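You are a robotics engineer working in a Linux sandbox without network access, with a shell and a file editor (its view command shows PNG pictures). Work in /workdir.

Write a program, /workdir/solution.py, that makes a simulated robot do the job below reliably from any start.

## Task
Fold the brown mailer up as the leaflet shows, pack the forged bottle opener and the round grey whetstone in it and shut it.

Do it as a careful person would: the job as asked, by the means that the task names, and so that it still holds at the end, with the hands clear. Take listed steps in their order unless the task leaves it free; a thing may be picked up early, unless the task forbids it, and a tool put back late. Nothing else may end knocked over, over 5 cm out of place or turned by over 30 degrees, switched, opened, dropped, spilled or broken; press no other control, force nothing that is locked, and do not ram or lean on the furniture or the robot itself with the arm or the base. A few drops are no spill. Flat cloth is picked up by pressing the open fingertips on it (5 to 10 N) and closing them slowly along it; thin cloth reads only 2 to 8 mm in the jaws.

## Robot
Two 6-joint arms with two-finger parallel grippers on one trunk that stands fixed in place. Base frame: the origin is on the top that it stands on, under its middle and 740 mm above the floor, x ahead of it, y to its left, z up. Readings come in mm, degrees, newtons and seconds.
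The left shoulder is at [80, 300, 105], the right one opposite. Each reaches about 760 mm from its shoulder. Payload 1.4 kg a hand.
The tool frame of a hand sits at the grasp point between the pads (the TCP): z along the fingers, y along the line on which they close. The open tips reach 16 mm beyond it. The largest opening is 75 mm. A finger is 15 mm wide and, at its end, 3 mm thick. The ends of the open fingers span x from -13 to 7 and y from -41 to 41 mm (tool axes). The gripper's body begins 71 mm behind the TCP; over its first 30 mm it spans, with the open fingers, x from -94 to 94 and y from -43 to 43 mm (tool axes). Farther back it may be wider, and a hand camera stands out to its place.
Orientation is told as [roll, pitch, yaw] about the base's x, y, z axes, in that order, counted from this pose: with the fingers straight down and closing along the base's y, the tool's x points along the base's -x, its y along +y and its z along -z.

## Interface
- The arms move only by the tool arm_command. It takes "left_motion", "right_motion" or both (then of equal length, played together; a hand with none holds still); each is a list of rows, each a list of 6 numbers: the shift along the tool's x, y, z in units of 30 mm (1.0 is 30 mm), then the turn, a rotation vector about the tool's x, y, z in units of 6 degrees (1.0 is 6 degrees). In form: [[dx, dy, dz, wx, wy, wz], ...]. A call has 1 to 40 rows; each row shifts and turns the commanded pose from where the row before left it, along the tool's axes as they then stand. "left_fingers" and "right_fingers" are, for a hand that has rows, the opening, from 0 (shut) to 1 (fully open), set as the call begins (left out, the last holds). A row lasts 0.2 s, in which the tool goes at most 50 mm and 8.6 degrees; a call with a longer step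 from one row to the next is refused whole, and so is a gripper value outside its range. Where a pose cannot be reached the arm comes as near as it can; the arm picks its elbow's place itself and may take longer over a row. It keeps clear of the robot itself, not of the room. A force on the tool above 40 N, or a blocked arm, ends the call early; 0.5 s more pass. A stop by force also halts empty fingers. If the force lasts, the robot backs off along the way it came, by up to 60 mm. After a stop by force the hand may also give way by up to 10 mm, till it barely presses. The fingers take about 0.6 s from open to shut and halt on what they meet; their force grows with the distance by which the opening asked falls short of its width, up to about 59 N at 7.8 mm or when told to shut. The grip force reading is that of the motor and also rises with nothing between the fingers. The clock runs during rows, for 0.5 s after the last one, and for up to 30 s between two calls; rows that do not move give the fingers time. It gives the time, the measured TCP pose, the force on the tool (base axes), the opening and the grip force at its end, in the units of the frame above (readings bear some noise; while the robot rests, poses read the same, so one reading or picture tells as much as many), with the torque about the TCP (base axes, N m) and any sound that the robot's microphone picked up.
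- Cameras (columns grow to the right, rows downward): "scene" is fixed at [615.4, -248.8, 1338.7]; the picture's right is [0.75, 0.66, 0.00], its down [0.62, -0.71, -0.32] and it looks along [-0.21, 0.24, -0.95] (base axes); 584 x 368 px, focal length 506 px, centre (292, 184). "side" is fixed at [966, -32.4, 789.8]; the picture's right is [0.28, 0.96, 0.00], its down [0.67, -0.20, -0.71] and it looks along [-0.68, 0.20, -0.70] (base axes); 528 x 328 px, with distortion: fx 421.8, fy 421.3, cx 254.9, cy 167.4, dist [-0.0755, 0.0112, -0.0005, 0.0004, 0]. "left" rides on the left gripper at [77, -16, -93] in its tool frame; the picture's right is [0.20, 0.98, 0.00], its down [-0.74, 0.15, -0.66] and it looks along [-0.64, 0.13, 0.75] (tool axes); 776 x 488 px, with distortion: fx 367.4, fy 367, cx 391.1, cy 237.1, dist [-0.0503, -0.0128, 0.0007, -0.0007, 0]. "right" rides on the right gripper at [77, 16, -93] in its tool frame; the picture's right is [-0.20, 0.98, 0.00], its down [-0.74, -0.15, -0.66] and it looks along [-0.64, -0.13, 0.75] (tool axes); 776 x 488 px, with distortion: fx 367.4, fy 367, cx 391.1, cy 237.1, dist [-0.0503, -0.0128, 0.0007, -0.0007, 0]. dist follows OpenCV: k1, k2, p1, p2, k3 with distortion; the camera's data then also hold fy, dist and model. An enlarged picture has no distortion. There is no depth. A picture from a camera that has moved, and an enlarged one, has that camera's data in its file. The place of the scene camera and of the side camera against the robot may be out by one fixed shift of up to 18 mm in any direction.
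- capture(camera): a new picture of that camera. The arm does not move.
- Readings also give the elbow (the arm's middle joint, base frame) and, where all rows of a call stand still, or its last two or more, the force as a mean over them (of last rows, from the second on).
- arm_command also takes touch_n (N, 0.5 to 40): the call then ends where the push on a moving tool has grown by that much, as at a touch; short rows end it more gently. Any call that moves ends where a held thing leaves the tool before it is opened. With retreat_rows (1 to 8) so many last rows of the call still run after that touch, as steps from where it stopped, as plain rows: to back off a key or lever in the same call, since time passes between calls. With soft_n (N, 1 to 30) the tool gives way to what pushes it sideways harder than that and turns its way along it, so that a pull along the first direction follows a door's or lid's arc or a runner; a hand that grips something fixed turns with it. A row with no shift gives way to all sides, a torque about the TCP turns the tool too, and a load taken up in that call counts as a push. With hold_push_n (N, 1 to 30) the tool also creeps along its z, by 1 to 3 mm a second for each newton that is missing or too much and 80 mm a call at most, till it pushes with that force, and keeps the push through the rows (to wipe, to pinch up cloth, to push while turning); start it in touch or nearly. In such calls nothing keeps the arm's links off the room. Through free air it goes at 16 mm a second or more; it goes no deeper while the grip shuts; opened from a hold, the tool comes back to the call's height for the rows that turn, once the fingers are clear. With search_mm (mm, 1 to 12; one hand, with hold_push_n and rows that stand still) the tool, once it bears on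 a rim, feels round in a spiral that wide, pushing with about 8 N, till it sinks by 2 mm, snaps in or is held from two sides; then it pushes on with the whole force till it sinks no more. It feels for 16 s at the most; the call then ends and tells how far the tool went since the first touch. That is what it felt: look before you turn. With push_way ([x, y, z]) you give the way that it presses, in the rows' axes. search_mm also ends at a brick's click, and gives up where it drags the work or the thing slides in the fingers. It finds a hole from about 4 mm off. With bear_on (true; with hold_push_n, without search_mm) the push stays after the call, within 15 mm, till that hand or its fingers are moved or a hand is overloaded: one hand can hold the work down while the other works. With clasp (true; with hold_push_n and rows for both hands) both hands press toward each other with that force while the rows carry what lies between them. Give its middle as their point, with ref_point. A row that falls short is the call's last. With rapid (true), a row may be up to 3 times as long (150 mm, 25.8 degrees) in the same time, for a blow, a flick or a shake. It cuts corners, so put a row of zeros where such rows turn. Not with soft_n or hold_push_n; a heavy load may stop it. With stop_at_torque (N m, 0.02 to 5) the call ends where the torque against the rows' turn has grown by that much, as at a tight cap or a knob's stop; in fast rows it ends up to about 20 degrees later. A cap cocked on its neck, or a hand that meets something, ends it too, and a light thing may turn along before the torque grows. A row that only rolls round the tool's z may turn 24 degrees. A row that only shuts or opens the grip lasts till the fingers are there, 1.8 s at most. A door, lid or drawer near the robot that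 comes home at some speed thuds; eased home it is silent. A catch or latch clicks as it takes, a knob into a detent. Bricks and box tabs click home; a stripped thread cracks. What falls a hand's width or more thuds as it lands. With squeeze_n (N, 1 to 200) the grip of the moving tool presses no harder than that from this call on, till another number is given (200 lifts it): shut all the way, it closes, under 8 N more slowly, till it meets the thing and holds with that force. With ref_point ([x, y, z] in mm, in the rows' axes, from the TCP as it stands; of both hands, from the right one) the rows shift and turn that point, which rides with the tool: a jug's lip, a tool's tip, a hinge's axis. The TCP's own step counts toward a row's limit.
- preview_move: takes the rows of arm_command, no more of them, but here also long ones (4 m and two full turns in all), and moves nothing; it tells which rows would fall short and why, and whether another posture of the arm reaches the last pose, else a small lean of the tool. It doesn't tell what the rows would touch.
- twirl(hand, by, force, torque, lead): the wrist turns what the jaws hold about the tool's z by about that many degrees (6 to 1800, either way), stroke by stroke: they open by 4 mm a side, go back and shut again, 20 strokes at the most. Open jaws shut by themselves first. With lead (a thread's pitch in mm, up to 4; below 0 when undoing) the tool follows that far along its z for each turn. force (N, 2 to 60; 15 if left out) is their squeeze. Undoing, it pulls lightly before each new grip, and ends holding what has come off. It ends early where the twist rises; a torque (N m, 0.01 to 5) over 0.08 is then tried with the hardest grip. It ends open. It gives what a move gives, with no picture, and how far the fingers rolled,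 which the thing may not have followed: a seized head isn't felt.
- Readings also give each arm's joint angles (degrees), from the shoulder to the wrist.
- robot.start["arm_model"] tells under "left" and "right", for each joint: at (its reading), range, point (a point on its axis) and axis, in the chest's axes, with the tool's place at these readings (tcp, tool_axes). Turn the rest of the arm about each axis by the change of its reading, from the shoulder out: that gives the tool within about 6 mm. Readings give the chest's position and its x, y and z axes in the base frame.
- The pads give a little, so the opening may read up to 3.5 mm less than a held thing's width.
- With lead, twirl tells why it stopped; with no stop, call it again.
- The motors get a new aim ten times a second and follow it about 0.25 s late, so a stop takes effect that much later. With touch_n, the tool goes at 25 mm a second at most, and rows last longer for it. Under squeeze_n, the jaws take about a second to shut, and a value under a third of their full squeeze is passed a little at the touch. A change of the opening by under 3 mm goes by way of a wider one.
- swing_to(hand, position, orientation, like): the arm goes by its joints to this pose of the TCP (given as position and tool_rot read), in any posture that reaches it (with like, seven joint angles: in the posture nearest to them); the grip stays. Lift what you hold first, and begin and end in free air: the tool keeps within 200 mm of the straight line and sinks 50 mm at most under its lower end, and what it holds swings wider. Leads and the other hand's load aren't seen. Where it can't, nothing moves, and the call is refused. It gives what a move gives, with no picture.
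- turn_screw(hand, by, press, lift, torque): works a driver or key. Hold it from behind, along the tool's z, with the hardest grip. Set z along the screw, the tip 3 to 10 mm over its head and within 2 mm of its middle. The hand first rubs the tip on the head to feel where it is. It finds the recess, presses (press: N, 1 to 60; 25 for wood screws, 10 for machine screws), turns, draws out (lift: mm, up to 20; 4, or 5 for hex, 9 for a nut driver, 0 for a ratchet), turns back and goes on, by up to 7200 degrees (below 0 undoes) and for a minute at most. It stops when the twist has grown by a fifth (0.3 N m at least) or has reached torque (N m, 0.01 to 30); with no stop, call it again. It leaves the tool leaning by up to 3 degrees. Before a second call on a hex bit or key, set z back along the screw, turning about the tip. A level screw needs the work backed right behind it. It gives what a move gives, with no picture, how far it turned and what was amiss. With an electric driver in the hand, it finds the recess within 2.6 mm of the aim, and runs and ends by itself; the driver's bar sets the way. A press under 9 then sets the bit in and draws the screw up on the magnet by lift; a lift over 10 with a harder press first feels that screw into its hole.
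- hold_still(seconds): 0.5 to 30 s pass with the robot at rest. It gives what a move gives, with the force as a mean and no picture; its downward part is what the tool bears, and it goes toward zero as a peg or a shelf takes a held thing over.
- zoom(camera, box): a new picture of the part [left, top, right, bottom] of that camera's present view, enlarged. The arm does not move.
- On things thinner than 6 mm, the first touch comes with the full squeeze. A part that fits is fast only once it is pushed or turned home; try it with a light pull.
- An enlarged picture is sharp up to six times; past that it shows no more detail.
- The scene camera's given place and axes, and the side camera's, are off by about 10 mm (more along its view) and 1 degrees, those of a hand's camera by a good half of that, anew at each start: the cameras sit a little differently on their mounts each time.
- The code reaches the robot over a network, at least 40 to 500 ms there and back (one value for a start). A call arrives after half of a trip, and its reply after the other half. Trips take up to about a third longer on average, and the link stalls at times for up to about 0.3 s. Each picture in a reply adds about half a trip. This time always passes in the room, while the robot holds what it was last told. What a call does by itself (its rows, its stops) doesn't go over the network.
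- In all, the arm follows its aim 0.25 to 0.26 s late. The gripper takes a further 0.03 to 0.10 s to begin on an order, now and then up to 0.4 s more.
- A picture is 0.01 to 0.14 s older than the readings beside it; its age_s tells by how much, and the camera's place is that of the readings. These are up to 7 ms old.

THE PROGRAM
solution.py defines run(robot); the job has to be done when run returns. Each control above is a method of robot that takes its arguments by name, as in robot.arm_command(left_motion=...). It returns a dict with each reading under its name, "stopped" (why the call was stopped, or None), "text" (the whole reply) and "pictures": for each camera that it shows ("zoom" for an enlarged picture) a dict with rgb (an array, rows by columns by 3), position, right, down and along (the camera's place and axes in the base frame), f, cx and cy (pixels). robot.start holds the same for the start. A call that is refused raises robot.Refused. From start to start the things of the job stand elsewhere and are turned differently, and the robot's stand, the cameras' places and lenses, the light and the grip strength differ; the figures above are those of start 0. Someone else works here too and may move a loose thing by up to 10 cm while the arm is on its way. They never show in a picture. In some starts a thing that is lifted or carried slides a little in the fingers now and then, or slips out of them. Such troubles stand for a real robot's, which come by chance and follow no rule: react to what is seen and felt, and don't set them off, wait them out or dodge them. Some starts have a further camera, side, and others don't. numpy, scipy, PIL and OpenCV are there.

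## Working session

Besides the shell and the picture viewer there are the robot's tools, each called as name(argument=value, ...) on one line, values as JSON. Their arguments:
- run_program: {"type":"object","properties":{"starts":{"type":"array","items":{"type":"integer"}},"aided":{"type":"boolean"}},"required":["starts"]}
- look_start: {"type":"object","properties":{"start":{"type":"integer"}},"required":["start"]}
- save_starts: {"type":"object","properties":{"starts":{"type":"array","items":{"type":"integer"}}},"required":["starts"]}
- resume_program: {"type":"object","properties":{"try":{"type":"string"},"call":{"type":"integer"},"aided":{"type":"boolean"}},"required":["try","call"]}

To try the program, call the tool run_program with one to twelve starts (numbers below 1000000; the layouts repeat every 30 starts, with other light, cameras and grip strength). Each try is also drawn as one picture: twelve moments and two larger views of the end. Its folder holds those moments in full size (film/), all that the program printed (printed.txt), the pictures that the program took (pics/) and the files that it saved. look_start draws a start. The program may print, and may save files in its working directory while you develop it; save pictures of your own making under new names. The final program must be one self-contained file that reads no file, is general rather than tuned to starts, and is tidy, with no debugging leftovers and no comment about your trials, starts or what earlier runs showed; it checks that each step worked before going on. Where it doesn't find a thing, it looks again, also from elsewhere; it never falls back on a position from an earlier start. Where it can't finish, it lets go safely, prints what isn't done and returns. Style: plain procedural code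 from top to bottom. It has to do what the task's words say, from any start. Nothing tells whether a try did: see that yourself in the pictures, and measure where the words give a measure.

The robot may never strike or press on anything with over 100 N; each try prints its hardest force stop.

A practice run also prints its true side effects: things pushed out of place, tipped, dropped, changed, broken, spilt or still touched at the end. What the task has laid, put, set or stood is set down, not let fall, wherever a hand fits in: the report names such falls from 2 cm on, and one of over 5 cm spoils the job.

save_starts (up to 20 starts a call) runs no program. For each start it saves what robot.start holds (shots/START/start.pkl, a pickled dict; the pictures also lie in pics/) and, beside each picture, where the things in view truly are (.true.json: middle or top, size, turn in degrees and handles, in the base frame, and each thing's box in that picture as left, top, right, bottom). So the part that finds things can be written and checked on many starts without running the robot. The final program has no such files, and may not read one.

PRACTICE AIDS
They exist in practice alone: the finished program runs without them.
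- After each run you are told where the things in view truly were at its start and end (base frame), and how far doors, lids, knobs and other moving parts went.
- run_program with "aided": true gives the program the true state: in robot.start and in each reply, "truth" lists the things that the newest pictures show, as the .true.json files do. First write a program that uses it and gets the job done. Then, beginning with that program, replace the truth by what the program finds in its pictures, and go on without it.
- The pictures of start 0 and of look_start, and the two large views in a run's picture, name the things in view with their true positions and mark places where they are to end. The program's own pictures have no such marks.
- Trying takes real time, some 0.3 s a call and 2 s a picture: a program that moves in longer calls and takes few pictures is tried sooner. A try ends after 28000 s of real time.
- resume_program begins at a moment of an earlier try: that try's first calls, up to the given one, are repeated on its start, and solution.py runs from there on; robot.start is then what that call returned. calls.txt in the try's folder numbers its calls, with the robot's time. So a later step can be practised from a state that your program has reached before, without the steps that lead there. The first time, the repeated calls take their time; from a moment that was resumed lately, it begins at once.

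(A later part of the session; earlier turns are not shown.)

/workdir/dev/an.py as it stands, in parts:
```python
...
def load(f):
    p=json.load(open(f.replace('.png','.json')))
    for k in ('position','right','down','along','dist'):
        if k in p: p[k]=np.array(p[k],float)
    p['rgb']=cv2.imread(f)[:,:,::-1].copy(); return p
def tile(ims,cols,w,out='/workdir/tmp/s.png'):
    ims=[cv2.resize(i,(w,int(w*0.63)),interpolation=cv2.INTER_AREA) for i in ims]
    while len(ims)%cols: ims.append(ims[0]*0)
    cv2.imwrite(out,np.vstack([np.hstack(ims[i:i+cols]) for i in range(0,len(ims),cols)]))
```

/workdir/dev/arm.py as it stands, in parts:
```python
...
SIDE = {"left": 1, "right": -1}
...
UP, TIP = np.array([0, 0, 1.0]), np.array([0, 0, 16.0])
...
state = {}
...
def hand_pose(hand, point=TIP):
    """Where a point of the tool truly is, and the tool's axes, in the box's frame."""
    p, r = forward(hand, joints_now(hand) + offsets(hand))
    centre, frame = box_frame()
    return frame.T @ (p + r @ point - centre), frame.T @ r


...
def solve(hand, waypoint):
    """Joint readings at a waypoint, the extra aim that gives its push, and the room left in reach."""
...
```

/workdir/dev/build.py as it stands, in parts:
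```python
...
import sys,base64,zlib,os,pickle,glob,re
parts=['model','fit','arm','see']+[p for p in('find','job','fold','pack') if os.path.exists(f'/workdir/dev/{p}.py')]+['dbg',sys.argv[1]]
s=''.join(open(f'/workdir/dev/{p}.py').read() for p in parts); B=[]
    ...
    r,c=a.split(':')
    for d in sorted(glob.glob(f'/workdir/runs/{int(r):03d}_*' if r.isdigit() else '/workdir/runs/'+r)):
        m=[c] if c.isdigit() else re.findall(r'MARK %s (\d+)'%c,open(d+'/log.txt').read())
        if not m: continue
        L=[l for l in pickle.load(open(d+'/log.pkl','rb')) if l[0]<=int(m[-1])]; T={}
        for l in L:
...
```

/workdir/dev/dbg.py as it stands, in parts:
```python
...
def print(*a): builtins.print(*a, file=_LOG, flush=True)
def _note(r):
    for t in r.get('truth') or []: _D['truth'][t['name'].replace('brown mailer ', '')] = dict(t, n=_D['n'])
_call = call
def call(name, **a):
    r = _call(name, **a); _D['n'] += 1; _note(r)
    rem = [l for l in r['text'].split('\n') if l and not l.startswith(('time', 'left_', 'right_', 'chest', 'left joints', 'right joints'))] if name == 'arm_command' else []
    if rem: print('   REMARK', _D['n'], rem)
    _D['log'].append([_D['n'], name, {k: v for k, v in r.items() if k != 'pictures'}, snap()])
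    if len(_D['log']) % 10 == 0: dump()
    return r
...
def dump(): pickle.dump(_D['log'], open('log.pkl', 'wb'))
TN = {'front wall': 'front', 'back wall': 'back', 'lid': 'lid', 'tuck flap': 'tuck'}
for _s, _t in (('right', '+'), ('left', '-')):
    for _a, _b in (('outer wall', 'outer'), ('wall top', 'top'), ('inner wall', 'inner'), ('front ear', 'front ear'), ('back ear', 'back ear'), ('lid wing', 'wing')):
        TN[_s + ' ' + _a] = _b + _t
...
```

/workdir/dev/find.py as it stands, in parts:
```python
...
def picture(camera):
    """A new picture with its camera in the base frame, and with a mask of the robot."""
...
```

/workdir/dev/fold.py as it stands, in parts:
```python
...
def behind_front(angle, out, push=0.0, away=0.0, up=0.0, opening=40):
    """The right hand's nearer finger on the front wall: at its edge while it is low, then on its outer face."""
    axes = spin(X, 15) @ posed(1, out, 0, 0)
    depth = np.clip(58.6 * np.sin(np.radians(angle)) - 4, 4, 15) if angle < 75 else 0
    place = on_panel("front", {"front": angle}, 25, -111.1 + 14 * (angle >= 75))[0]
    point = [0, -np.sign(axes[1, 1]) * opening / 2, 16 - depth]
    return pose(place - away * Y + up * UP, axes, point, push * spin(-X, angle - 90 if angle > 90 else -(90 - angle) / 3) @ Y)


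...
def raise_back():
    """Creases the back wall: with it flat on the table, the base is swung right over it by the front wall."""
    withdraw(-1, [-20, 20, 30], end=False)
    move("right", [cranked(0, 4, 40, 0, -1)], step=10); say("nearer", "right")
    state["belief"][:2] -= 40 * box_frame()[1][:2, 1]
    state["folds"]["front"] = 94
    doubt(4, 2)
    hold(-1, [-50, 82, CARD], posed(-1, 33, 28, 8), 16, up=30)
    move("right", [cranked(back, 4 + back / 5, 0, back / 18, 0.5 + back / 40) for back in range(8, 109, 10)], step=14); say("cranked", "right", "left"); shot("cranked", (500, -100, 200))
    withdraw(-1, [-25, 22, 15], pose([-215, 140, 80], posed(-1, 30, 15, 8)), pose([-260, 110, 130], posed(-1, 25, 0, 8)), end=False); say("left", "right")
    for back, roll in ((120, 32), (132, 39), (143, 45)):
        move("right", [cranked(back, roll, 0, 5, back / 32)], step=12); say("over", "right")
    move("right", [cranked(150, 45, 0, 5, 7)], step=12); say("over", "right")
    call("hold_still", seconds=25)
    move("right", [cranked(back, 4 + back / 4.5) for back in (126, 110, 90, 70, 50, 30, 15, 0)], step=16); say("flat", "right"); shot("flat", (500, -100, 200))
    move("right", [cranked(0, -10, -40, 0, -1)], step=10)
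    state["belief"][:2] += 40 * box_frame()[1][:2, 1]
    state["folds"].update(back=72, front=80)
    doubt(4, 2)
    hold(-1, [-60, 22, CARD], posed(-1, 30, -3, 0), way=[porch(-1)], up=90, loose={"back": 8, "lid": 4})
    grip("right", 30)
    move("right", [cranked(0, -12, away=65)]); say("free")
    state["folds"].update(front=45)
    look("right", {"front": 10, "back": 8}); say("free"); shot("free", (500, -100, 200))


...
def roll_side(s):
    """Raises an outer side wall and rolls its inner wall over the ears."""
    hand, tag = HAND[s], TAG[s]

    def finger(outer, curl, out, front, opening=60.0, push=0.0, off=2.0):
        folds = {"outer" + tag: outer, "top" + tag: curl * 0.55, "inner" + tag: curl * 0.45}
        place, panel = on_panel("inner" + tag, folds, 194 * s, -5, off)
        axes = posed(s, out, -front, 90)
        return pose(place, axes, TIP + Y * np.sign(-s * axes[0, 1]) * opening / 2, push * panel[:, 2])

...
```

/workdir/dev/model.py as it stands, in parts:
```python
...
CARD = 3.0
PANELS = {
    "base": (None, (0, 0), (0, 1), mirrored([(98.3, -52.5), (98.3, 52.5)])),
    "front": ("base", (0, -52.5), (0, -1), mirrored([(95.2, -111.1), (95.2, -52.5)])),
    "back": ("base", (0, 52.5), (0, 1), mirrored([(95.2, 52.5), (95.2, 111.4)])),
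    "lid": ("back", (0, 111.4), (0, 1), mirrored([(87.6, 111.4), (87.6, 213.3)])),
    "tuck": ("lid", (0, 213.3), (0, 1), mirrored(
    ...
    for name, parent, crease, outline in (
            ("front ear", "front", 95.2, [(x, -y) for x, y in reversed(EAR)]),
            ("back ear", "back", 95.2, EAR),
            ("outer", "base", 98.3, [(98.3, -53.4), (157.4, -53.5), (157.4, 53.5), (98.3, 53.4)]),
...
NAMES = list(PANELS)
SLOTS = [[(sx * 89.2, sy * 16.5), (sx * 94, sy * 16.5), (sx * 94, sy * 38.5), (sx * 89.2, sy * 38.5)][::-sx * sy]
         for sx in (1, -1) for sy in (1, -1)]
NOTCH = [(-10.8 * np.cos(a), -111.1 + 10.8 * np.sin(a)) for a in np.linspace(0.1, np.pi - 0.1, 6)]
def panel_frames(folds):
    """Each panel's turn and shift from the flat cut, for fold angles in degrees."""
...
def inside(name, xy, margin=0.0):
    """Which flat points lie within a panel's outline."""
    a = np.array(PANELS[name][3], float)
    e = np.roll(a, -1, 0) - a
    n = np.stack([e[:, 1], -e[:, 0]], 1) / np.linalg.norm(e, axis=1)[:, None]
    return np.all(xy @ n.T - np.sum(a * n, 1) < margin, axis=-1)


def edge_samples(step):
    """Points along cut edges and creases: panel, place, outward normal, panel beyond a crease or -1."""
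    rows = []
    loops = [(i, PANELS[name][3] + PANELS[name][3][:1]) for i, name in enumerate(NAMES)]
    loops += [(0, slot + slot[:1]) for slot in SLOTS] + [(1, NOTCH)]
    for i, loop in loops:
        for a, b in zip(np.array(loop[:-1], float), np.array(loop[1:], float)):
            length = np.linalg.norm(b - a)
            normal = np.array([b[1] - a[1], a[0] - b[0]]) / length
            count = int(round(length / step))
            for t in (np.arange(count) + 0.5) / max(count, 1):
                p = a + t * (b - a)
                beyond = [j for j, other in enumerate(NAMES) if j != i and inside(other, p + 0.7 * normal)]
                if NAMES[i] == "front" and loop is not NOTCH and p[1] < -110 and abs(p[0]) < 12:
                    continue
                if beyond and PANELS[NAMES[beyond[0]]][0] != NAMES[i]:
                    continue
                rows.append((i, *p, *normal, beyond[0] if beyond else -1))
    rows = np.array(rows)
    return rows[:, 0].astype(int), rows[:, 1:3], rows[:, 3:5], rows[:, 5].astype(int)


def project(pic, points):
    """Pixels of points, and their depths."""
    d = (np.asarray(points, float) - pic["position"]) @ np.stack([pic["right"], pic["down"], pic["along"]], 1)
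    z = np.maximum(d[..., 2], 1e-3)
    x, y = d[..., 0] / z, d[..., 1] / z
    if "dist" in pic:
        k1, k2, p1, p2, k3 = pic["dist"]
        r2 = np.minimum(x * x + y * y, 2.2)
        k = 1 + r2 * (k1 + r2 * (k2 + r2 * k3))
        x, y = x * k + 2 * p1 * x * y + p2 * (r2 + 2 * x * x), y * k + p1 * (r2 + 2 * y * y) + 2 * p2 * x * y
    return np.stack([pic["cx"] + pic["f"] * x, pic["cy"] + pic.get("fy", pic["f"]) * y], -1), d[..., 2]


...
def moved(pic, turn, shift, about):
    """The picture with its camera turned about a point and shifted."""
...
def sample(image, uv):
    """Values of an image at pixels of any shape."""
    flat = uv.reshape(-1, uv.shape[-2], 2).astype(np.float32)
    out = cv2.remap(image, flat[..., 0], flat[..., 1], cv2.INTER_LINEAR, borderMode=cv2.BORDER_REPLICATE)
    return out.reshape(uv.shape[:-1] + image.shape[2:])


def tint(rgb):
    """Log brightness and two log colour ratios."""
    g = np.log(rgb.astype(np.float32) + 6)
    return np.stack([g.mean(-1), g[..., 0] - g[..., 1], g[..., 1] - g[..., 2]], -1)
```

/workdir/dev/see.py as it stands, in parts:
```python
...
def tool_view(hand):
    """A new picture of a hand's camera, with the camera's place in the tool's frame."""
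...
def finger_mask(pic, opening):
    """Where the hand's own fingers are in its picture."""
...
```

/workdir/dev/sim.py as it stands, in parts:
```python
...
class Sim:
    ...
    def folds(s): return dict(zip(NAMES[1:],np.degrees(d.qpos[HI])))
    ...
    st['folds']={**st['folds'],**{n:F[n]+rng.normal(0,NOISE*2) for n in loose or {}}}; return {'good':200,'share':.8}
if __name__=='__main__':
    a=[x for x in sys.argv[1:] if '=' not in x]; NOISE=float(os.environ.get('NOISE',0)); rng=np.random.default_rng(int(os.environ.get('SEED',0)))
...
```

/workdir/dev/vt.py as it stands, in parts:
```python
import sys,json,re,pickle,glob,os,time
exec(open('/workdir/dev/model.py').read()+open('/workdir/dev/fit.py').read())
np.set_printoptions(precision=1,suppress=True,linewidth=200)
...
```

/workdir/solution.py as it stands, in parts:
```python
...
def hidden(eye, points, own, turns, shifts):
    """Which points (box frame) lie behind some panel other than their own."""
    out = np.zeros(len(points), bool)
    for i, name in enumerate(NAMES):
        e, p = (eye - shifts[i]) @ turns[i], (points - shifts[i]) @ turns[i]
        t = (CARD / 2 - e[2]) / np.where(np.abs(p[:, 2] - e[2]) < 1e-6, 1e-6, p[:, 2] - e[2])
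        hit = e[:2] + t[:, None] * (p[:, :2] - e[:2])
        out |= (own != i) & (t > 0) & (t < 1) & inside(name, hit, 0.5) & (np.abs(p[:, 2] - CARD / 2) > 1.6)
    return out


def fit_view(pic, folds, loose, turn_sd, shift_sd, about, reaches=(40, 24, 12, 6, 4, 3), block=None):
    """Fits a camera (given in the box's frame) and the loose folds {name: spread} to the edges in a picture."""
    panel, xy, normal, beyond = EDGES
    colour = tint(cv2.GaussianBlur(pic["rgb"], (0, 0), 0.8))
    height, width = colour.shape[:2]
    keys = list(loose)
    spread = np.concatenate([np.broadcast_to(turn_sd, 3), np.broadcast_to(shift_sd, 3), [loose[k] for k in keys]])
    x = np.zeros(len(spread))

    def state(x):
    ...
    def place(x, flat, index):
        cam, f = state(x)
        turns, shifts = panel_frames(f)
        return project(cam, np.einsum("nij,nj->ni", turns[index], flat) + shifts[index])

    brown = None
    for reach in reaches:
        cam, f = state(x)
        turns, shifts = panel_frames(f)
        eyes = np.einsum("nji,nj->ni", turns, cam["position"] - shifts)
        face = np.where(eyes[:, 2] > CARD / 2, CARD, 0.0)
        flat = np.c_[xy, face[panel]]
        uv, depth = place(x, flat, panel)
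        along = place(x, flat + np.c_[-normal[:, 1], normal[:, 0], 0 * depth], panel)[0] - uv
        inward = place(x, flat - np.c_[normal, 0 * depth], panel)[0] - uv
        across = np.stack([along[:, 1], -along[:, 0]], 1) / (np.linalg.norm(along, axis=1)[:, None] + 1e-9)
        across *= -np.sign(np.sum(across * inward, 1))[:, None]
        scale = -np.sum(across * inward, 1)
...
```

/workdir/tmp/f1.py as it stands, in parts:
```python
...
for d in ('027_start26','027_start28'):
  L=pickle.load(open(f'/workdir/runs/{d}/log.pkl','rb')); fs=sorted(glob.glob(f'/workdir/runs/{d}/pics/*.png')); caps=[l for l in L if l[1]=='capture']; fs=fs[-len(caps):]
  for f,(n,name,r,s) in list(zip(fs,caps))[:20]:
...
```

```bash
cd /workdir; cp dev/fit.py dev/fit_old.py; cp dev/model.py dev/model_old.py
python3 - <<'E'
import re
s=open('/workdir/dev/model.py').read()
old=s[s.index('def edge_samples'):s.index('def project')]
new='''def edge_samples(step):
    """Points along cut edges and creases: panel, place, outward normal, panel beyond a crease or -1."""
    rows = []
    loops = [(i, PANELS[name][3] + PANELS[name][3][:1]) for i, name in enumerate(NAMES)]
    loops += [(0, slot + slot[:1]) for slot in SLOTS] + [(1, NOTCH)]
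    for i, loop in loops:
        joined = [j for j, other in enumerate(NAMES) if PANELS[other][0] == NAMES[i] or PANELS[NAMES[i]][0] == other]
        for a, b in zip(np.array(loop[:-1], float), np.array(loop[1:], float)):
            length = np.linalg.norm(b - a)
            normal = np.array([b[1] - a[1], a[0] - b[0]]) / length
            count = int(round(length / step))
            for t in (np.arange(count) + 0.5) / max(count, 1):
                p = a + t * (b - a)
                beyond = [j for j in joined if inside(NAMES[j], p + 0.7 * normal)]
                if NAMES[i] != "front" or loop is NOTCH or p[1] > -110 or abs(p[0]) > 12:
                    rows.append((i, *p, *normal, beyond[0] if beyond else -1))
    rows = np.array(rows)
    return rows[:, 0].astype(int), rows[:, 1:3], rows[:, 3:5], rows[:, 5].astype(int)


'''
open('/workdir/dev/model.py','w').write(s.replace(old,new))
E
cat > dev/fit.py <<'E'


EDGES = edge_samples(4.0)


def hidden(eye, points, own, turns, shifts):
    """Which points (box frame) lie behind some panel other than their own."""
    out = np.zeros(len(points), bool)
    for i, name in enumerate(NAMES):
        e, p = (eye - shifts[i]) @ turns[i], (points - shifts[i]) @ turns[i]
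        for level in (0.4, CARD - 0.4):
            t = (level - e[2]) / np.where(np.abs(p[:, 2] - e[2]) < 1e-6, 1e-6, p[:, 2] - e[2])
            hit = e[:2] + t[:, None] * (p[:, :2] - e[:2])
            out |= (own != i) & (t > 0) & (t < 1) & inside(name, hit, 0.3) & (np.abs(p[:, 2] - level) > 2)
    return out


def outlines(eye, folds):
    """The edges that show from a place: panel, point and outward normal in the flat cut, and kind
    (0 a rim, 1 a flat crease, 2 a bent one)."""
    panel, xy, normal, beyond = EDGES
    turns, shifts = panel_frames(folds)
    eyes = np.einsum("nji,nj->ni", turns, eye - shifts)
    inner = eyes[:, 2] > CARD / 2
    bend = np.array([folds.get(name, 0.0) for name in NAMES])[np.maximum(panel, beyond)] * (beyond >= 0)
    mitre = CARD / 2 * np.tan(np.radians(np.minimum(bend, 100)) / 2) * np.where(inner[panel], -1, 1)
    near = np.c_[xy + normal * mitre[:, None], CARD * inner[panel]]
    alike = inner[panel] == inner[beyond]
    kind = np.where((beyond >= 0) & alike, 1 + (np.abs(bend) > 20), 0)
    keep = (beyond < 0) | alike | ~inner[panel]
    sight = eyes[panel] - near
    thick = (beyond < 0) & (np.sum(sight[:, :2] * normal, 1) > 0.3 * np.linalg.norm(sight, axis=1))
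    far = near * [1, 1, -1] + [0, 0, CARD]
    panel, flat, normal, kind = (np.concatenate([a[keep], b[thick]]) for a, b in ((panel, panel), (near, far), (normal, normal), (kind, kind)))
    shown = ~hidden(eye, np.einsum("nij,nj->ni", turns[panel], flat) + shifts[panel], panel, turns, shifts)
    return panel[shown], flat[shown], normal[shown], kind[shown]


def fit_view(pic, folds, loose, turn_sd, shift_sd, about, reaches, block):
    """Fits a camera (given in the box's frame) and the loose folds {name: spread} to the edges in a picture."""
    colour = tint(cv2.GaussianBlur(pic["rgb"], (0, 0), 0.8))
    height, width = colour.shape[:2]
    keys = list(loose)
    spread = np.concatenate([np.broadcast_to(turn_sd, 3), np.broadcast_to(shift_sd, 3), [loose[k] for k in keys]])
    x = np.zeros(len(spread))

    def guess(x):
        turn = Rotation.from_rotvec(np.radians(x[:3])).as_matrix()
        return moved(pic, turn, x[3:6], about), {**folds, **{k: folds.get(k, 0) + d for k, d in zip(keys, x[6:])}}

    def place(x, flat, index):
        cam, f = guess(x)
        turns, shifts = panel_frames(f)
        return project(cam, np.einsum("nij,nj->ni", turns[index], flat) + shifts[index])

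    brown = None
    for reach in reaches:
        cam, f = guess(x)
        panel, flat, normal, kind = outlines(cam["position"], f)
        uv, depth = place(x, flat, panel)
        along = place(x, flat + np.c_[-normal[:, 1], normal[:, 0], 0 * depth], panel)[0] - uv
        inward = place(x, flat - np.c_[normal, 0 * depth], panel)[0] - uv
        across = np.stack([along[:, 1], -along[:, 0]], 1) / (np.linalg.norm(along, axis=1)[:, None] + 1e-9)
        across *= -np.sign(np.sum(across * inward, 1))[:, None]
        scale = -np.sum(across * inward, 1)
        ok = (depth > 30) & (uv[:, 0] > 3) & (uv[:, 0] < width - 4) & (uv[:, 1] > 3) & (uv[:, 1] < height - 4)
        ok &= (scale > 0.05 * pic["f"] / np.maximum(depth, 1)) & (sample(block, np.clip(uv, -9, 2000)[None])[0] == 0)
        if ok.sum() < 12:
            return None
        index, flat, uv, across, scale, kind = panel[ok], flat[ok], uv[ok], across[ok], scale[ok], kind[ok, None]
        steps = np.arange(-reach - 8, reach + 8.1, 1.0)
        line = sample(colour, uv[:, None] + across[:, None] * steps[None, :, None])
        if brown is None or reach < 20:
            within = sample(colour, (uv - across * np.minimum(8 * scale, 25)[:, None])[None])[0]
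            warm = within[within[:, 1] > 0.02]
            if len(warm) < 8:
                return None
            warm = warm[warm[:, 1] + warm[:, 2] >= np.percentile(warm[:, 1] + warm[:, 2], 40)]
            brown = np.median(warm, 0)
        like = np.clip(1.3 - np.hypot((line[..., 1] - brown[1]) / 0.16, (line[..., 2] - brown[2]) / 0.22), 0, 1)
        like *= np.clip((line[..., 0] - brown[0] + 1.3) / 0.4, 0, 1)
        n = 2 * reach + 1

        def mean(a, lo, hi):
            return np.mean([a[:, 8 + k:8 + k + n] for k in range(lo, hi + 1)], 0)

        wide = 7 if reach > 15 else 3
        card_in, card_out = mean(like, -wide, -1), mean(like, 1, wide)
        jump = mean(line, 1, 1) - mean(line, -1, -1)
        sharp = np.sqrt(jump[..., 0] ** 2 + 2 * jump[..., 1] ** 2 + 2 * jump[..., 2] ** 2)
        valley = np.minimum(mean(line[..., 0], -8, -5), mean(line[..., 0], 5, 8)) - mean(line[..., 0], -1, 1)
        rim = np.clip(card_in - card_out, 0, 1) if reach > 15 else np.minimum(sharp * 4, 1 + sharp / 4) * card_in
        crease = np.where(kind == 2, np.minimum(sharp * 6, 1 + sharp / 4), np.clip(valley * 12, 0, 2)) * card_in * card_out
        score, offsets = np.where(kind == 0, rim, crease), steps[8:8 + n]
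        best = np.argmax(score * np.exp(-0.5 * (offsets / reach) ** 2), 1)
        rows = np.arange(len(best))
        a, b, c = (score[rows, np.clip(best + k, 0, n - 1)] for k in (-1, 0, 1))
        found = offsets[best] + np.clip(0.5 * (a - c) / np.minimum(a - 2 * b + c, -1e-6), -0.5, 0.5)
        weight = np.clip((b - 0.2) / 0.5, 0, 1) * (best > 0) * (best < n - 1) * np.where(kind[:, 0] == 0, 1.0, 0.25)
        target = uv + across * found[:, None]
        for tight in (0.6, 0.35, 0.25):
            now = place(x, flat, index)[0]
            miss = np.sum((target - now) * across, 1)
            slope = np.stack([np.sum((place(x + 0.05 * e, flat, index)[0] - now) * across, 1) / 0.05 for e in np.eye(len(x))], 1)
            noise = max(tight * reach, 1.0)
            w = weight / (1 + (miss / noise) ** 2) ** 2 / (2.5 * noise) ** 2
            info = slope.T @ (slope * w[:, None]) + np.diag(1 / spread ** 2)
            x += np.linalg.solve(info, slope.T @ (w * miss) - x / spread ** 2)
    cam, f = guess(x)
    good = (np.abs(miss) < 1.5) & (weight > 0.1)
    return {"camera": cam, "folds": f, "change": x, "cover": np.linalg.inv(info), "sd": np.sqrt(np.diag(np.linalg.inv(info))), "good": int(good.sum()),
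            "share": good.mean(), "seen": np.bincount(index, minlength=len(NAMES)),
            "hits": np.bincount(index[good], minlength=len(NAMES)), "marks": (now, good)}
E
cat > dev/ft.py <<'E'
"""ft.py RUN[:CALL,CALL] ...: refits the hand pictures of runs from true box and folds, with perturbed priors"""
import sys,json,pickle,glob,os,time
old=os.environ.get('OLD')
exec(''.join(open(f'/workdir/dev/{p}.py').read() for p in (['model_old','fit_old'] if old else ['model','fit'])+['arm','see']))
np.set_printoptions(precision=1,suppress=True,linewidth=200)
TN = {'front wall': 'front', 'back wall': 'back', 'lid': 'lid', 'tuck flap': 'tuck'}
for _s, _t in (('right', '+'), ('left', '-')):
    for _a, _b in (('outer wall', 'outer'), ('wall top', 'top'), ('inner wall', 'inner'), ('front ear', 'front ear'), ('back ear', 'back ear'), ('lid wing', 'wing')): TN[_s + ' ' + _a] = _b + _t
def cases(arg):
    r,_,cs=arg.partition(':')
    for d in sorted(glob.glob(f'/workdir/runs/{int(r):03d}_*' if r.isdigit() else '/workdir/runs/'+r)):
        L=pickle.load(open(d+'/log.pkl','rb')); C=[i for i,l in enumerate(L) if l[1]=='capture']; P=sorted(glob.glob(d+'/pics/*.png'))[-len(C):]
        for i,f in zip(C,P):
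            h=f.split('_')[-1][:-4]
            if h not in SIDE or (cs and str(L[i][0]) not in cs.split(',')): continue
            T={}
            for l in L[::-1][:len(L)-i-1]+L[:i+1]:
                for t in l[2].get('truth') or []: T[t['name'].replace('brown mailer ','')]=t
            p=json.load(open(f[:-4]+'.json')); p['rgb']=cv2.imread(f)[:,:,::-1].copy()
            yield os.path.basename(d)[:3]+':%d'%L[i][0],h,p,L[i][3],T
def draw(r,name):
    im=r['camera']['rgb'][:,:,::-1].copy()
    for u,g in zip(*r['marks']): cv2.circle(im,(int(round(u[0]*16)),int(round(u[1]*16))),16,(0,255,0) if g else (0,0,255),-1,cv2.LINE_AA,4)
    cv2.putText(im,name,(5,24),0,.8,(0,255,255),2); return im
if __name__=='__main__':
    ims=[]; rng=np.random.default_rng(0); K=float(os.environ.get('K',1)); RE=eval(os.environ.get('RE','(24,12,6,4,3)'))
    for arg in sys.argv[1:]:
        for name,h,p,S,T in cases(arg):
            state.clear(); state.update(S); call=lambda *a,**k:{'pictures':{h:p}}
            b=T['brown mailer']; bel=state['belief'][:3].copy(); state['belief'][:3]=[*b['centre'][:2],b['yaw']]
            F={**state['folds'],**{TN[k]:t['now'] for k,t in T.items() if k in TN}}
            pic=tool_view(h); tip,axes=hand_pose(h); blk=finger_mask(pic,width(h)); cam=moved(pic,axes,tip-axes@TIP,np.zeros(3)); t=time.time()
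            r=fit_view(cam,F,{},1.5,5,tip,RE,blk); t=time.time()-t
            if r is None: print(name,'none'); continue
            E=[];G=[]
            for k in range(8):
                tu,sh=rng.normal(0,1*K,3),rng.normal(0,3*K,3); lo={n:5 for n in('front','back')}
                q=fit_view(moved(r['camera'],Rotation.from_rotvec(np.radians(tu)).as_matrix(),sh,tip),{**F,**{n:F[n]+rng.normal(0,3*K) for n in lo}},lo,2.5*K,7*K,tip,RE,blk)
                if q: E.append(np.r_[q['change'][3:6]+sh,[q['folds'][n]-F[n] for n in lo]]); G.append(q['share'])
            E=np.array(E); print(name,h[0],'good %d %.2f'%(r['good'],r['share']),'chg',r['change'],'| rms',np.sqrt((E**2).mean(0)),'bad',(np.abs(E[:,:3]).max(1)>2).sum(),'%.2fs'%t)
            ims.append(draw(r,name))
    c=2 if len(ims)<=4 else 3; ims+=[ims[0]*0]*(-len(ims)%c); im=np.vstack([np.hstack(ims[i:i+c]) for i in range(0,len(ims),c)]); k=1552/im.shape[1]
    cv2.imwrite('/workdir/tmp/s.png',cv2.resize(im,None,fx=k,fy=k,interpolation=cv2.INTER_AREA))
E
OLD=1 python3 dev/ft.py 40 41 42 44 > tmp/old.txt & python3 dev/ft.py 40 41 42 44 > tmp/new.txt; wait; cat tmp/old.txt; echo; cat tmp/new.txt
```

```text
040:169 l good 285 0.75 chg [-0.  -0.4  0.9 -1.4  6.2 -0.8] | rms [0.2 1.3 0.5 2.5 0.5] bad 2 0.10s
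040:175 r good 414 0.79 chg [ 0.5  0.3 -0.3 -2.9  3.9 -1.7] | rms [0.8 0.2 1.2 0.4 0.8] bad 0 0.09s
040:188 l good 241 0.56 chg [ 0.2  0.1  2.2 -4.3  1.7 -1.2] | rms [0.3 1.1 0.5 1.2 0.2] bad 1 0.07s
040:190 l good 215 0.54 chg [ 0.3 -0.1  2.3 -4.3  1.7 -0.6] | rms [1.2 1.  0.7 1.7 0.9] bad 1 0.08s
041:192 l good 162 0.44 chg [-0.2  0.7  2.5 -0.5  4.7  1. ] | rms [4.6 2.4 2.  3.  3.6] bad 8 0.08s
041:194 l good 213 0.59 chg [ 0.2 -0.1  2.6 -6.   3.4 -0. ] | rms [0.5 0.8 0.7 0.9 0.6] bad 0 0.08s
041:199 l good 60 0.26 chg [ 0.3 -0.2 -0.1 -2.1  2.4 -0.6] | rms [2.7 1.8 2.  3.3 2.1] bad 5 0.08s
041:200 r good 144 0.48 chg [-0.2 -0.9  0.3  3.7  0.1 -0.6] | rms [2.1 1.9 1.  5.  3.6] bad 4 0.08s
041:206 l good 56 0.25 chg [ 0.3  0.2  0.  -2.5  1.4 -0.6] | rms [2.8 1.8 1.2 2.4 2.1] bad 6 0.08s
041:207 r good 118 0.52 chg [-0.3 -0.9  0.6  2.1 -0.5  0.7] | rms [2.4 3.4 0.8 3.5 3.2] bad 7 0.08s
042:211 r good 212 0.68 chg [ 0.3 -0.3  0.6  1.9  2.2  5.1] | rms [1.3 0.8 1.9 3.3 0.7] bad 2 0.08s
042:212 l good 61 0.32 chg [-0.8 -0.2  1.1 -4.   4.9 -2. ] | rms [3.3 1.6 2.7 0.8 1.3] bad 8 0.08s
042:214 r good 203 0.74 chg [ 0.2 -0.1  0.9  2.2  1.3  6.4] | rms [1.1 1.7 1.2 1.9 1. ] bad 3 0.07s
042:223 r good 247 0.69 chg [ 0.4 -0.   0.7  2.7  0.9  6. ] | rms [1.4 1.9 0.9 1.3 0.6] bad 2 0.08s
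042:224 l good 316 0.64 chg [ 0.  -0.6  2.2 -5.1  1.4 -2.3] | rms [0.4 0.4 1.  0.4 0.2] bad 0 0.08s
044:238 r good 212 0.59 chg [ 0.2 -0.2  0.2 -4.1  5.1 -0.9] | rms [0.7 0.3 1.  2.1 0.9] bad 0 0.08s
044:248 r good 220 0.55 chg [ 0.4  0.2  0.1 -3.7  4.7 -0.3] | rms [2.4 0.6 2.3 2.2 1.2] bad 1 0.08s

040:169 l good 483 0.83 chg [-0.5 -0.   1.  -1.5  6.1  0.9] | rms [0.4 0.3 0.3 0.8 0.3] bad 0 0.11s
040:175 r good 647 0.76 chg [ 0.4  0.3 -0.3 -2.5  4.  -1.7] | rms [0.7 0.1 1.2 0.9 0.8] bad 0 0.10s
040:188 l good 441 0.61 chg [-0.3  0.1  2.3 -4.9  1.3  0.2] | rms [0.2 0.8 0.2 0.6 0.2] bad 0 0.10s
040:190 l good 370 0.58 chg [-0.1 -0.1  2.2 -5.3  1.3  0.6] | rms [0.6 1.1 0.5 0.9 0.4] bad 0 0.10s
041:192 l good 254 0.44 chg [ 0.7 -0.   1.6 -2.1  3.3 -0. ] | rms [4.2 2.5 1.7 1.5 4.6] bad 8 0.09s
041:194 l good 342 0.63 chg [ 0.4 -0.   2.8 -6.3  2.   0.6] | rms [0.9 0.4 0.9 0.7 0.3] bad 0 0.10s
041:199 l good 86 0.25 chg [ 0.3  0.   0.  -3.6  2.   1.2] | rms [1.9 1.6 1.4 2.6 2.1] bad 4 0.09s
041:200 r good 183 0.39 chg [ 0.  -0.6  0.2  4.5  2.3 -2. ] | rms [2.  1.9 1.2 5.1 4. ] bad 4 0.09s
041:206 l good 95 0.30 chg [ 0.3 -0.1 -0.2 -3.9  1.2  0.8] | rms [2.8 2.6 0.9 3.  1.8] bad 7 0.09s
041:207 r good 231 0.62 chg [-0.1 -0.9  0.5  4.1  1.8 -0.4] | rms [1.6 2.6 1.2 2.8 2.6] bad 4 0.10s
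042:211 r good 366 0.70 chg [-0.4 -0.1  0.5  3.7  1.2  6.6] | rms [0.4 1.6 1.7 3.4 0.9] bad 3 0.10s
042:212 l good 119 0.40 chg [-1.  -0.2  0.3 -5.1  5.7 -0.5] | rms [3.8 1.  2.8 0.9 1.1] bad 8 0.09s
042:214 r good 365 0.75 chg [-0.4 -0.3  0.4  1.8  0.4  7.3] | rms [1.  1.4 1.2 1.6 0.6] bad 1 0.10s
042:223 r good 426 0.68 chg [-0.1 -0.2  0.6  2.4  1.6  6.9] | rms [1.5 1.  0.9 1.6 0.5] bad 0 0.10s
042:224 l good 471 0.57 chg [-0.3 -0.1  2.2 -5.   1.6 -0.2] | rms [0.8 0.5 0.7 0.9 0.4] bad 0 0.10s
044:238 r good 353 0.69 chg [ 0.6 -0.1  0.1 -2.9  4.   0.1] | rms [0.5 1.1 0.5 1.1 0.4] bad 0 0.09s
044:248 r good 401 0.68 chg [ 1.   0.3  0.3 -2.9  3.4  0.1] | rms [0.6 1.1 0.6 0.8 0.7] bad 0 0.10s
```

```bash
cd /workdir; python3 dev/ft.py 41:192,199,207 42:211 44:248 40:188
```

```text
041:192 l good 254 0.44 chg [ 0.7 -0.   1.6 -2.1  3.3 -0. ] | rms [3.5 1.8 0.3 1.  2.3] bad 8 0.09s
041:199 l good 86 0.25 chg [ 0.3  0.   0.  -3.6  2.   1.2] | rms [2.7 2.3 1.  3.  5.3] bad 5 0.08s
041:207 r good 231 0.62 chg [-0.1 -0.9  0.5  4.1  1.8 -0.4] | rms [1.1 1.7 1.  2.2 5.1] bad 2 0.08s
042:211 r good 366 0.70 chg [-0.4 -0.1  0.5  3.7  1.2  6.6] | rms [1.8 1.5 1.2 2.3 0.7] bad 3 0.09s
044:248 r good 401 0.68 chg [ 1.   0.3  0.3 -2.9  3.4  0.1] | rms [0.9 1.6 1.7 1.2 1.3] bad 2 0.08s
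040:188 l good 441 0.61 chg [-0.3  0.1  2.3 -4.9  1.3  0.2] | rms [0.2 0.9 0.2 0.4 0.2] bad 1 0.09s
```

View /workdir/tmp/s.png

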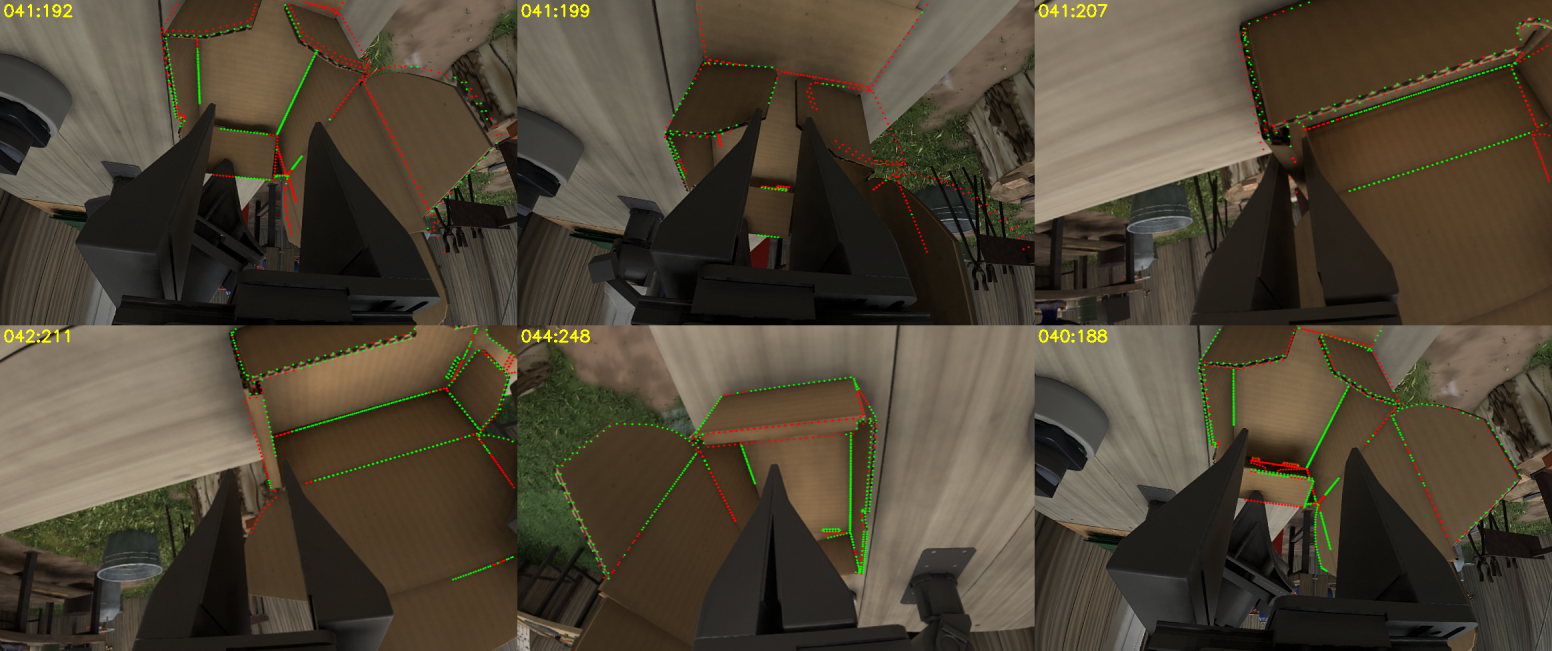

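```bash
cd /workdir; python3 dev/ft.py 44:248 41:192; python3 - <<'E'
import cv2,numpy as np
im=cv2.imread('/workdir/tmp/s.png'); print(im.shape)
a=cv2.resize(im[50:330,230:580],None,fx=2.2,fy=2.2,interpolation=cv2.INTER_CUBIC); b=cv2.resize(im[0:280,776+400:776+750],None,fx=2.2,fy=2.2,interpolation=cv2.INTER_CUBIC)
cv2.imwrite('/workdir/tmp/s.png',np.clip(np.hstack([a,b])*1.5,0,255).astype(np.uint8))
E
grep -E "look|#19[0-4]" runs/041_start26/log.txt | cut -c1-250
```

```text
044:248 r good 401 0.68 chg [ 1.   0.3  0.3 -2.9  3.4  0.1] | rms [0.4 1.2 1.  0.8 0.5] bad 1 0.10s
041:192 l good 254 0.44 chg [ 0.7 -0.   1.6 -2.1  3.3 -0. ] | rms [3.5 2.3 0.7 1.  0.6] bad 8 0.09s
(488, 1552, 3)
pinch #190 t334 R [76 -1 47] w21 off [-13   4  13] | box [250  63 -87] 2.0 0 fe-=79 front=82 inner+=86 top+=57 outer-=3 be-=78 fe+=90 outer+=90 ~top-=1 be+=94 ~inner-=4 back=74
   look left 192 good 230 0.59 chg [ 0.1 -0.9  0.3  8.  -3.9  3.8] box [243.4  57.6 -89.6] dq [ 2.1 -0.8  1.4 -1.1  0.8  0.7] front=80(1) back=75(1) front ear-=83(2) back ear-=80(1)
   look left 194 good 213 0.57 chg [ 0.2 -0.5  0.2  1.7  1.  -1. ] box [242.6  58.3 -89.8] dq [ 1.9 -0.8  1.5 -1.4  0.6  0.5] front=81(1) back=75(0) front ear-=82(1) back ear-=81(1)
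```

View /workdir/tmp/s.png

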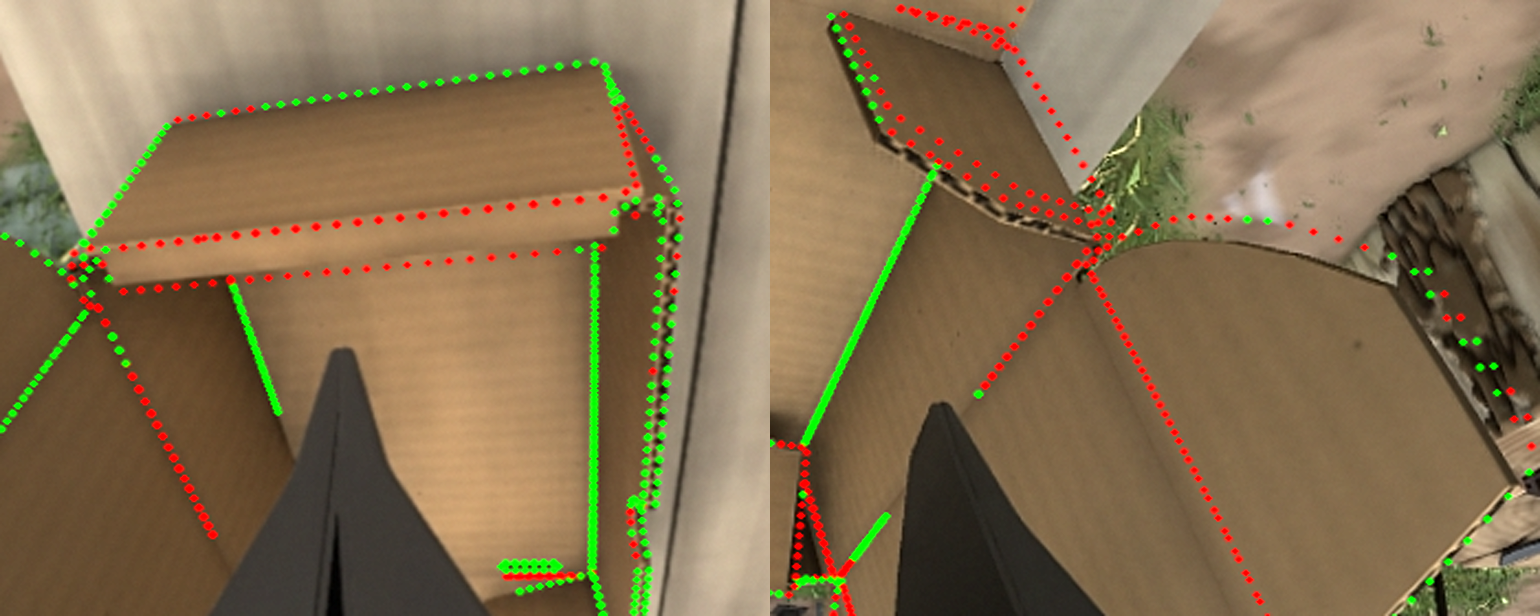

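```bash
cd /workdir; python3 - <<'E'
s=open('dev/fit.py').read()
s=s.replace('''def fit_view(pic, folds, loose, turn_sd, shift_sd, about, reaches, block):
    """Fits a camera (given in the box's frame) and the loose folds {name: spread} to the edges in a picture."""
    colour = tint(cv2.GaussianBlur(pic["rgb"], (0, 0), 0.8))
    height, width = colour.shape[:2]
    keys = list(loose)
    spread = np.concatenate([np.broadcast_to(turn_sd, 3), np.broadcast_to(shift_sd, 3), [loose[k] for k in keys]])
    x = np.zeros(len(spread))
''','''def fit_edges(pic, colour, block, folds, keys, about, spread, x, reaches):
    """Draws the model onto the nearest edges; x holds the camera's turn and shift and the changes of the named folds."""
    height, width = colour.shape[:2]
''')
s=s.replace("x += np.linalg.solve(info,","x = x + np.linalg.solve(info,")
s=s.replace('''"share": good.mean(), "seen"''','''"merit": good.sum() - 0.3 * (~good).sum() - 2 * np.sum((x / spread) ** 2), "share": good.mean(), "seen"''')
s+='''

def fit_view(pic, folds, loose, turn_sd, shift_sd, about, reaches, block):
    """Fits a camera (given in the box's frame) and the loose folds {name: spread} to a picture, from several first guesses."""
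    colour = tint(cv2.GaussianBlur(pic["rgb"], (0, 0), 0.8))
    spread = np.concatenate([np.broadcast_to(turn_sd, 3), np.broadcast_to(shift_sd, 3), list(loose.values())])
    fits, steps = [], np.diag(spread)

    def attempt(x, reaches):
        fit = fit_edges(pic, colour, block, folds, list(loose), about, spread, x, reaches)
        fits.extend([fit] if fit else [])
        return max(fits, key=lambda fit: fit["merit"], default=None)

    best = attempt(0 * spread, reaches)
    if best is None or best["share"] < 0.8:
        for step in (steps[3], -steps[3], steps[4], -steps[4]):
            best = attempt(step, reaches)
    if best is not None and best["share"] < 0.8:
        for step in np.r_[steps[6:], -steps[6:]]:
            best = attempt(best["change"] + step, (12, 6, 4, 3))
    return best
'''
open('dev/fit.py','w').write(s)
E
python3 dev/ft.py 40 41 > tmp/old.txt & python3 dev/ft.py 42 44 > tmp/new.txt; wait; cat tmp/old.txt tmp/new.txt
```

```text
040:169 l good 483 0.83 chg [-0.5 -0.   1.  -1.5  6.1  0.9] | rms [0.3 0.5 0.2 0.4 0.4] bad 0 0.12s
040:175 r good 647 0.76 chg [ 0.4  0.3 -0.3 -2.5  4.  -1.7] | rms [0.6 0.1 1.2 0.9 0.8] bad 0 0.48s
040:188 l good 455 0.63 chg [-0.3  0.1  2.3 -4.9  1.3  0.2] | rms [0.5 0.6 0.3 0.8 0.2] bad 0 0.46s
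040:190 l good 370 0.58 chg [-0.1 -0.1  2.2 -5.3  1.3  0.6] | rms [0.8 0.6 0.7 0.5 0.5] bad 0 0.46s
041:192 l good 390 0.65 chg [-0.  -0.2  2.5 -6.   3.4  0.4] | rms [0.7 1.5 0.7 1.3 0.5] bad 2 0.43s
041:194 l good 373 0.68 chg [ 0.2  0.   2.7 -6.8  2.4  1. ] | rms [0.6 0.6 0.7 0.4 0.4] bad 0 0.43s
041:199 l good 91 0.27 chg [ 0.3  0.1  0.  -3.6  2.   1.3] | rms [2.8 1.9 1.1 2.6 3.2] bad 5 0.43s
041:200 r good 239 0.50 chg [-0.2 -0.8  0.5  3.9  0.1 -0.7] | rms [3.3 2.1 0.6 3.  4.1] bad 8 0.40s
041:206 l good 95 0.30 chg [ 0.3 -0.1 -0.2 -3.9  1.2  0.8] | rms [3.7 3.4 1.  3.6 5.7] bad 8 0.41s
041:207 r good 231 0.62 chg [-0.1 -0.9  0.5  4.1  1.8 -0.4] | rms [3.7 3.4 1.4 3.4 3.5] bad 7 0.43s
042:211 r good 370 0.70 chg [-0.3 -0.1  0.5  3.7  1.3  6.4] | rms [0.5 1.  1.1 0.9 0.3] bad 0 0.46s
042:212 l good 124 0.41 chg [-1.1 -0.3  0.4 -5.7  5.9 -0.3] | rms [3.4 0.7 2.6 1.  0.5] bad 7 0.40s
042:214 r good 371 0.76 chg [-0.4 -0.3  0.4  1.8  0.4  7.2] | rms [1.1 0.9 1.1 1.7 0.7] bad 1 0.41s
042:223 r good 425 0.69 chg [0.2 0.1 1.1 4.  2.4 6. ] | rms [0.1 1.1 1.2 2.7 0.9] bad 1 0.42s
042:224 l good 482 0.58 chg [-0.3 -0.1  2.2 -5.1  1.4 -0.1] | rms [1.1 0.6 1.  1.3 0.3] bad 0 0.49s
044:238 r good 353 0.69 chg [ 0.6 -0.1  0.1 -2.9  4.   0.1] | rms [0.7 1.3 1.  1.7 0.6] bad 0 0.42s
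044:248 r good 412 0.69 chg [ 1.   0.3  0.3 -2.9  3.4  0.1] | rms [0.5 1.4 1.6 0.9 1.1] bad 3 0.44s
```

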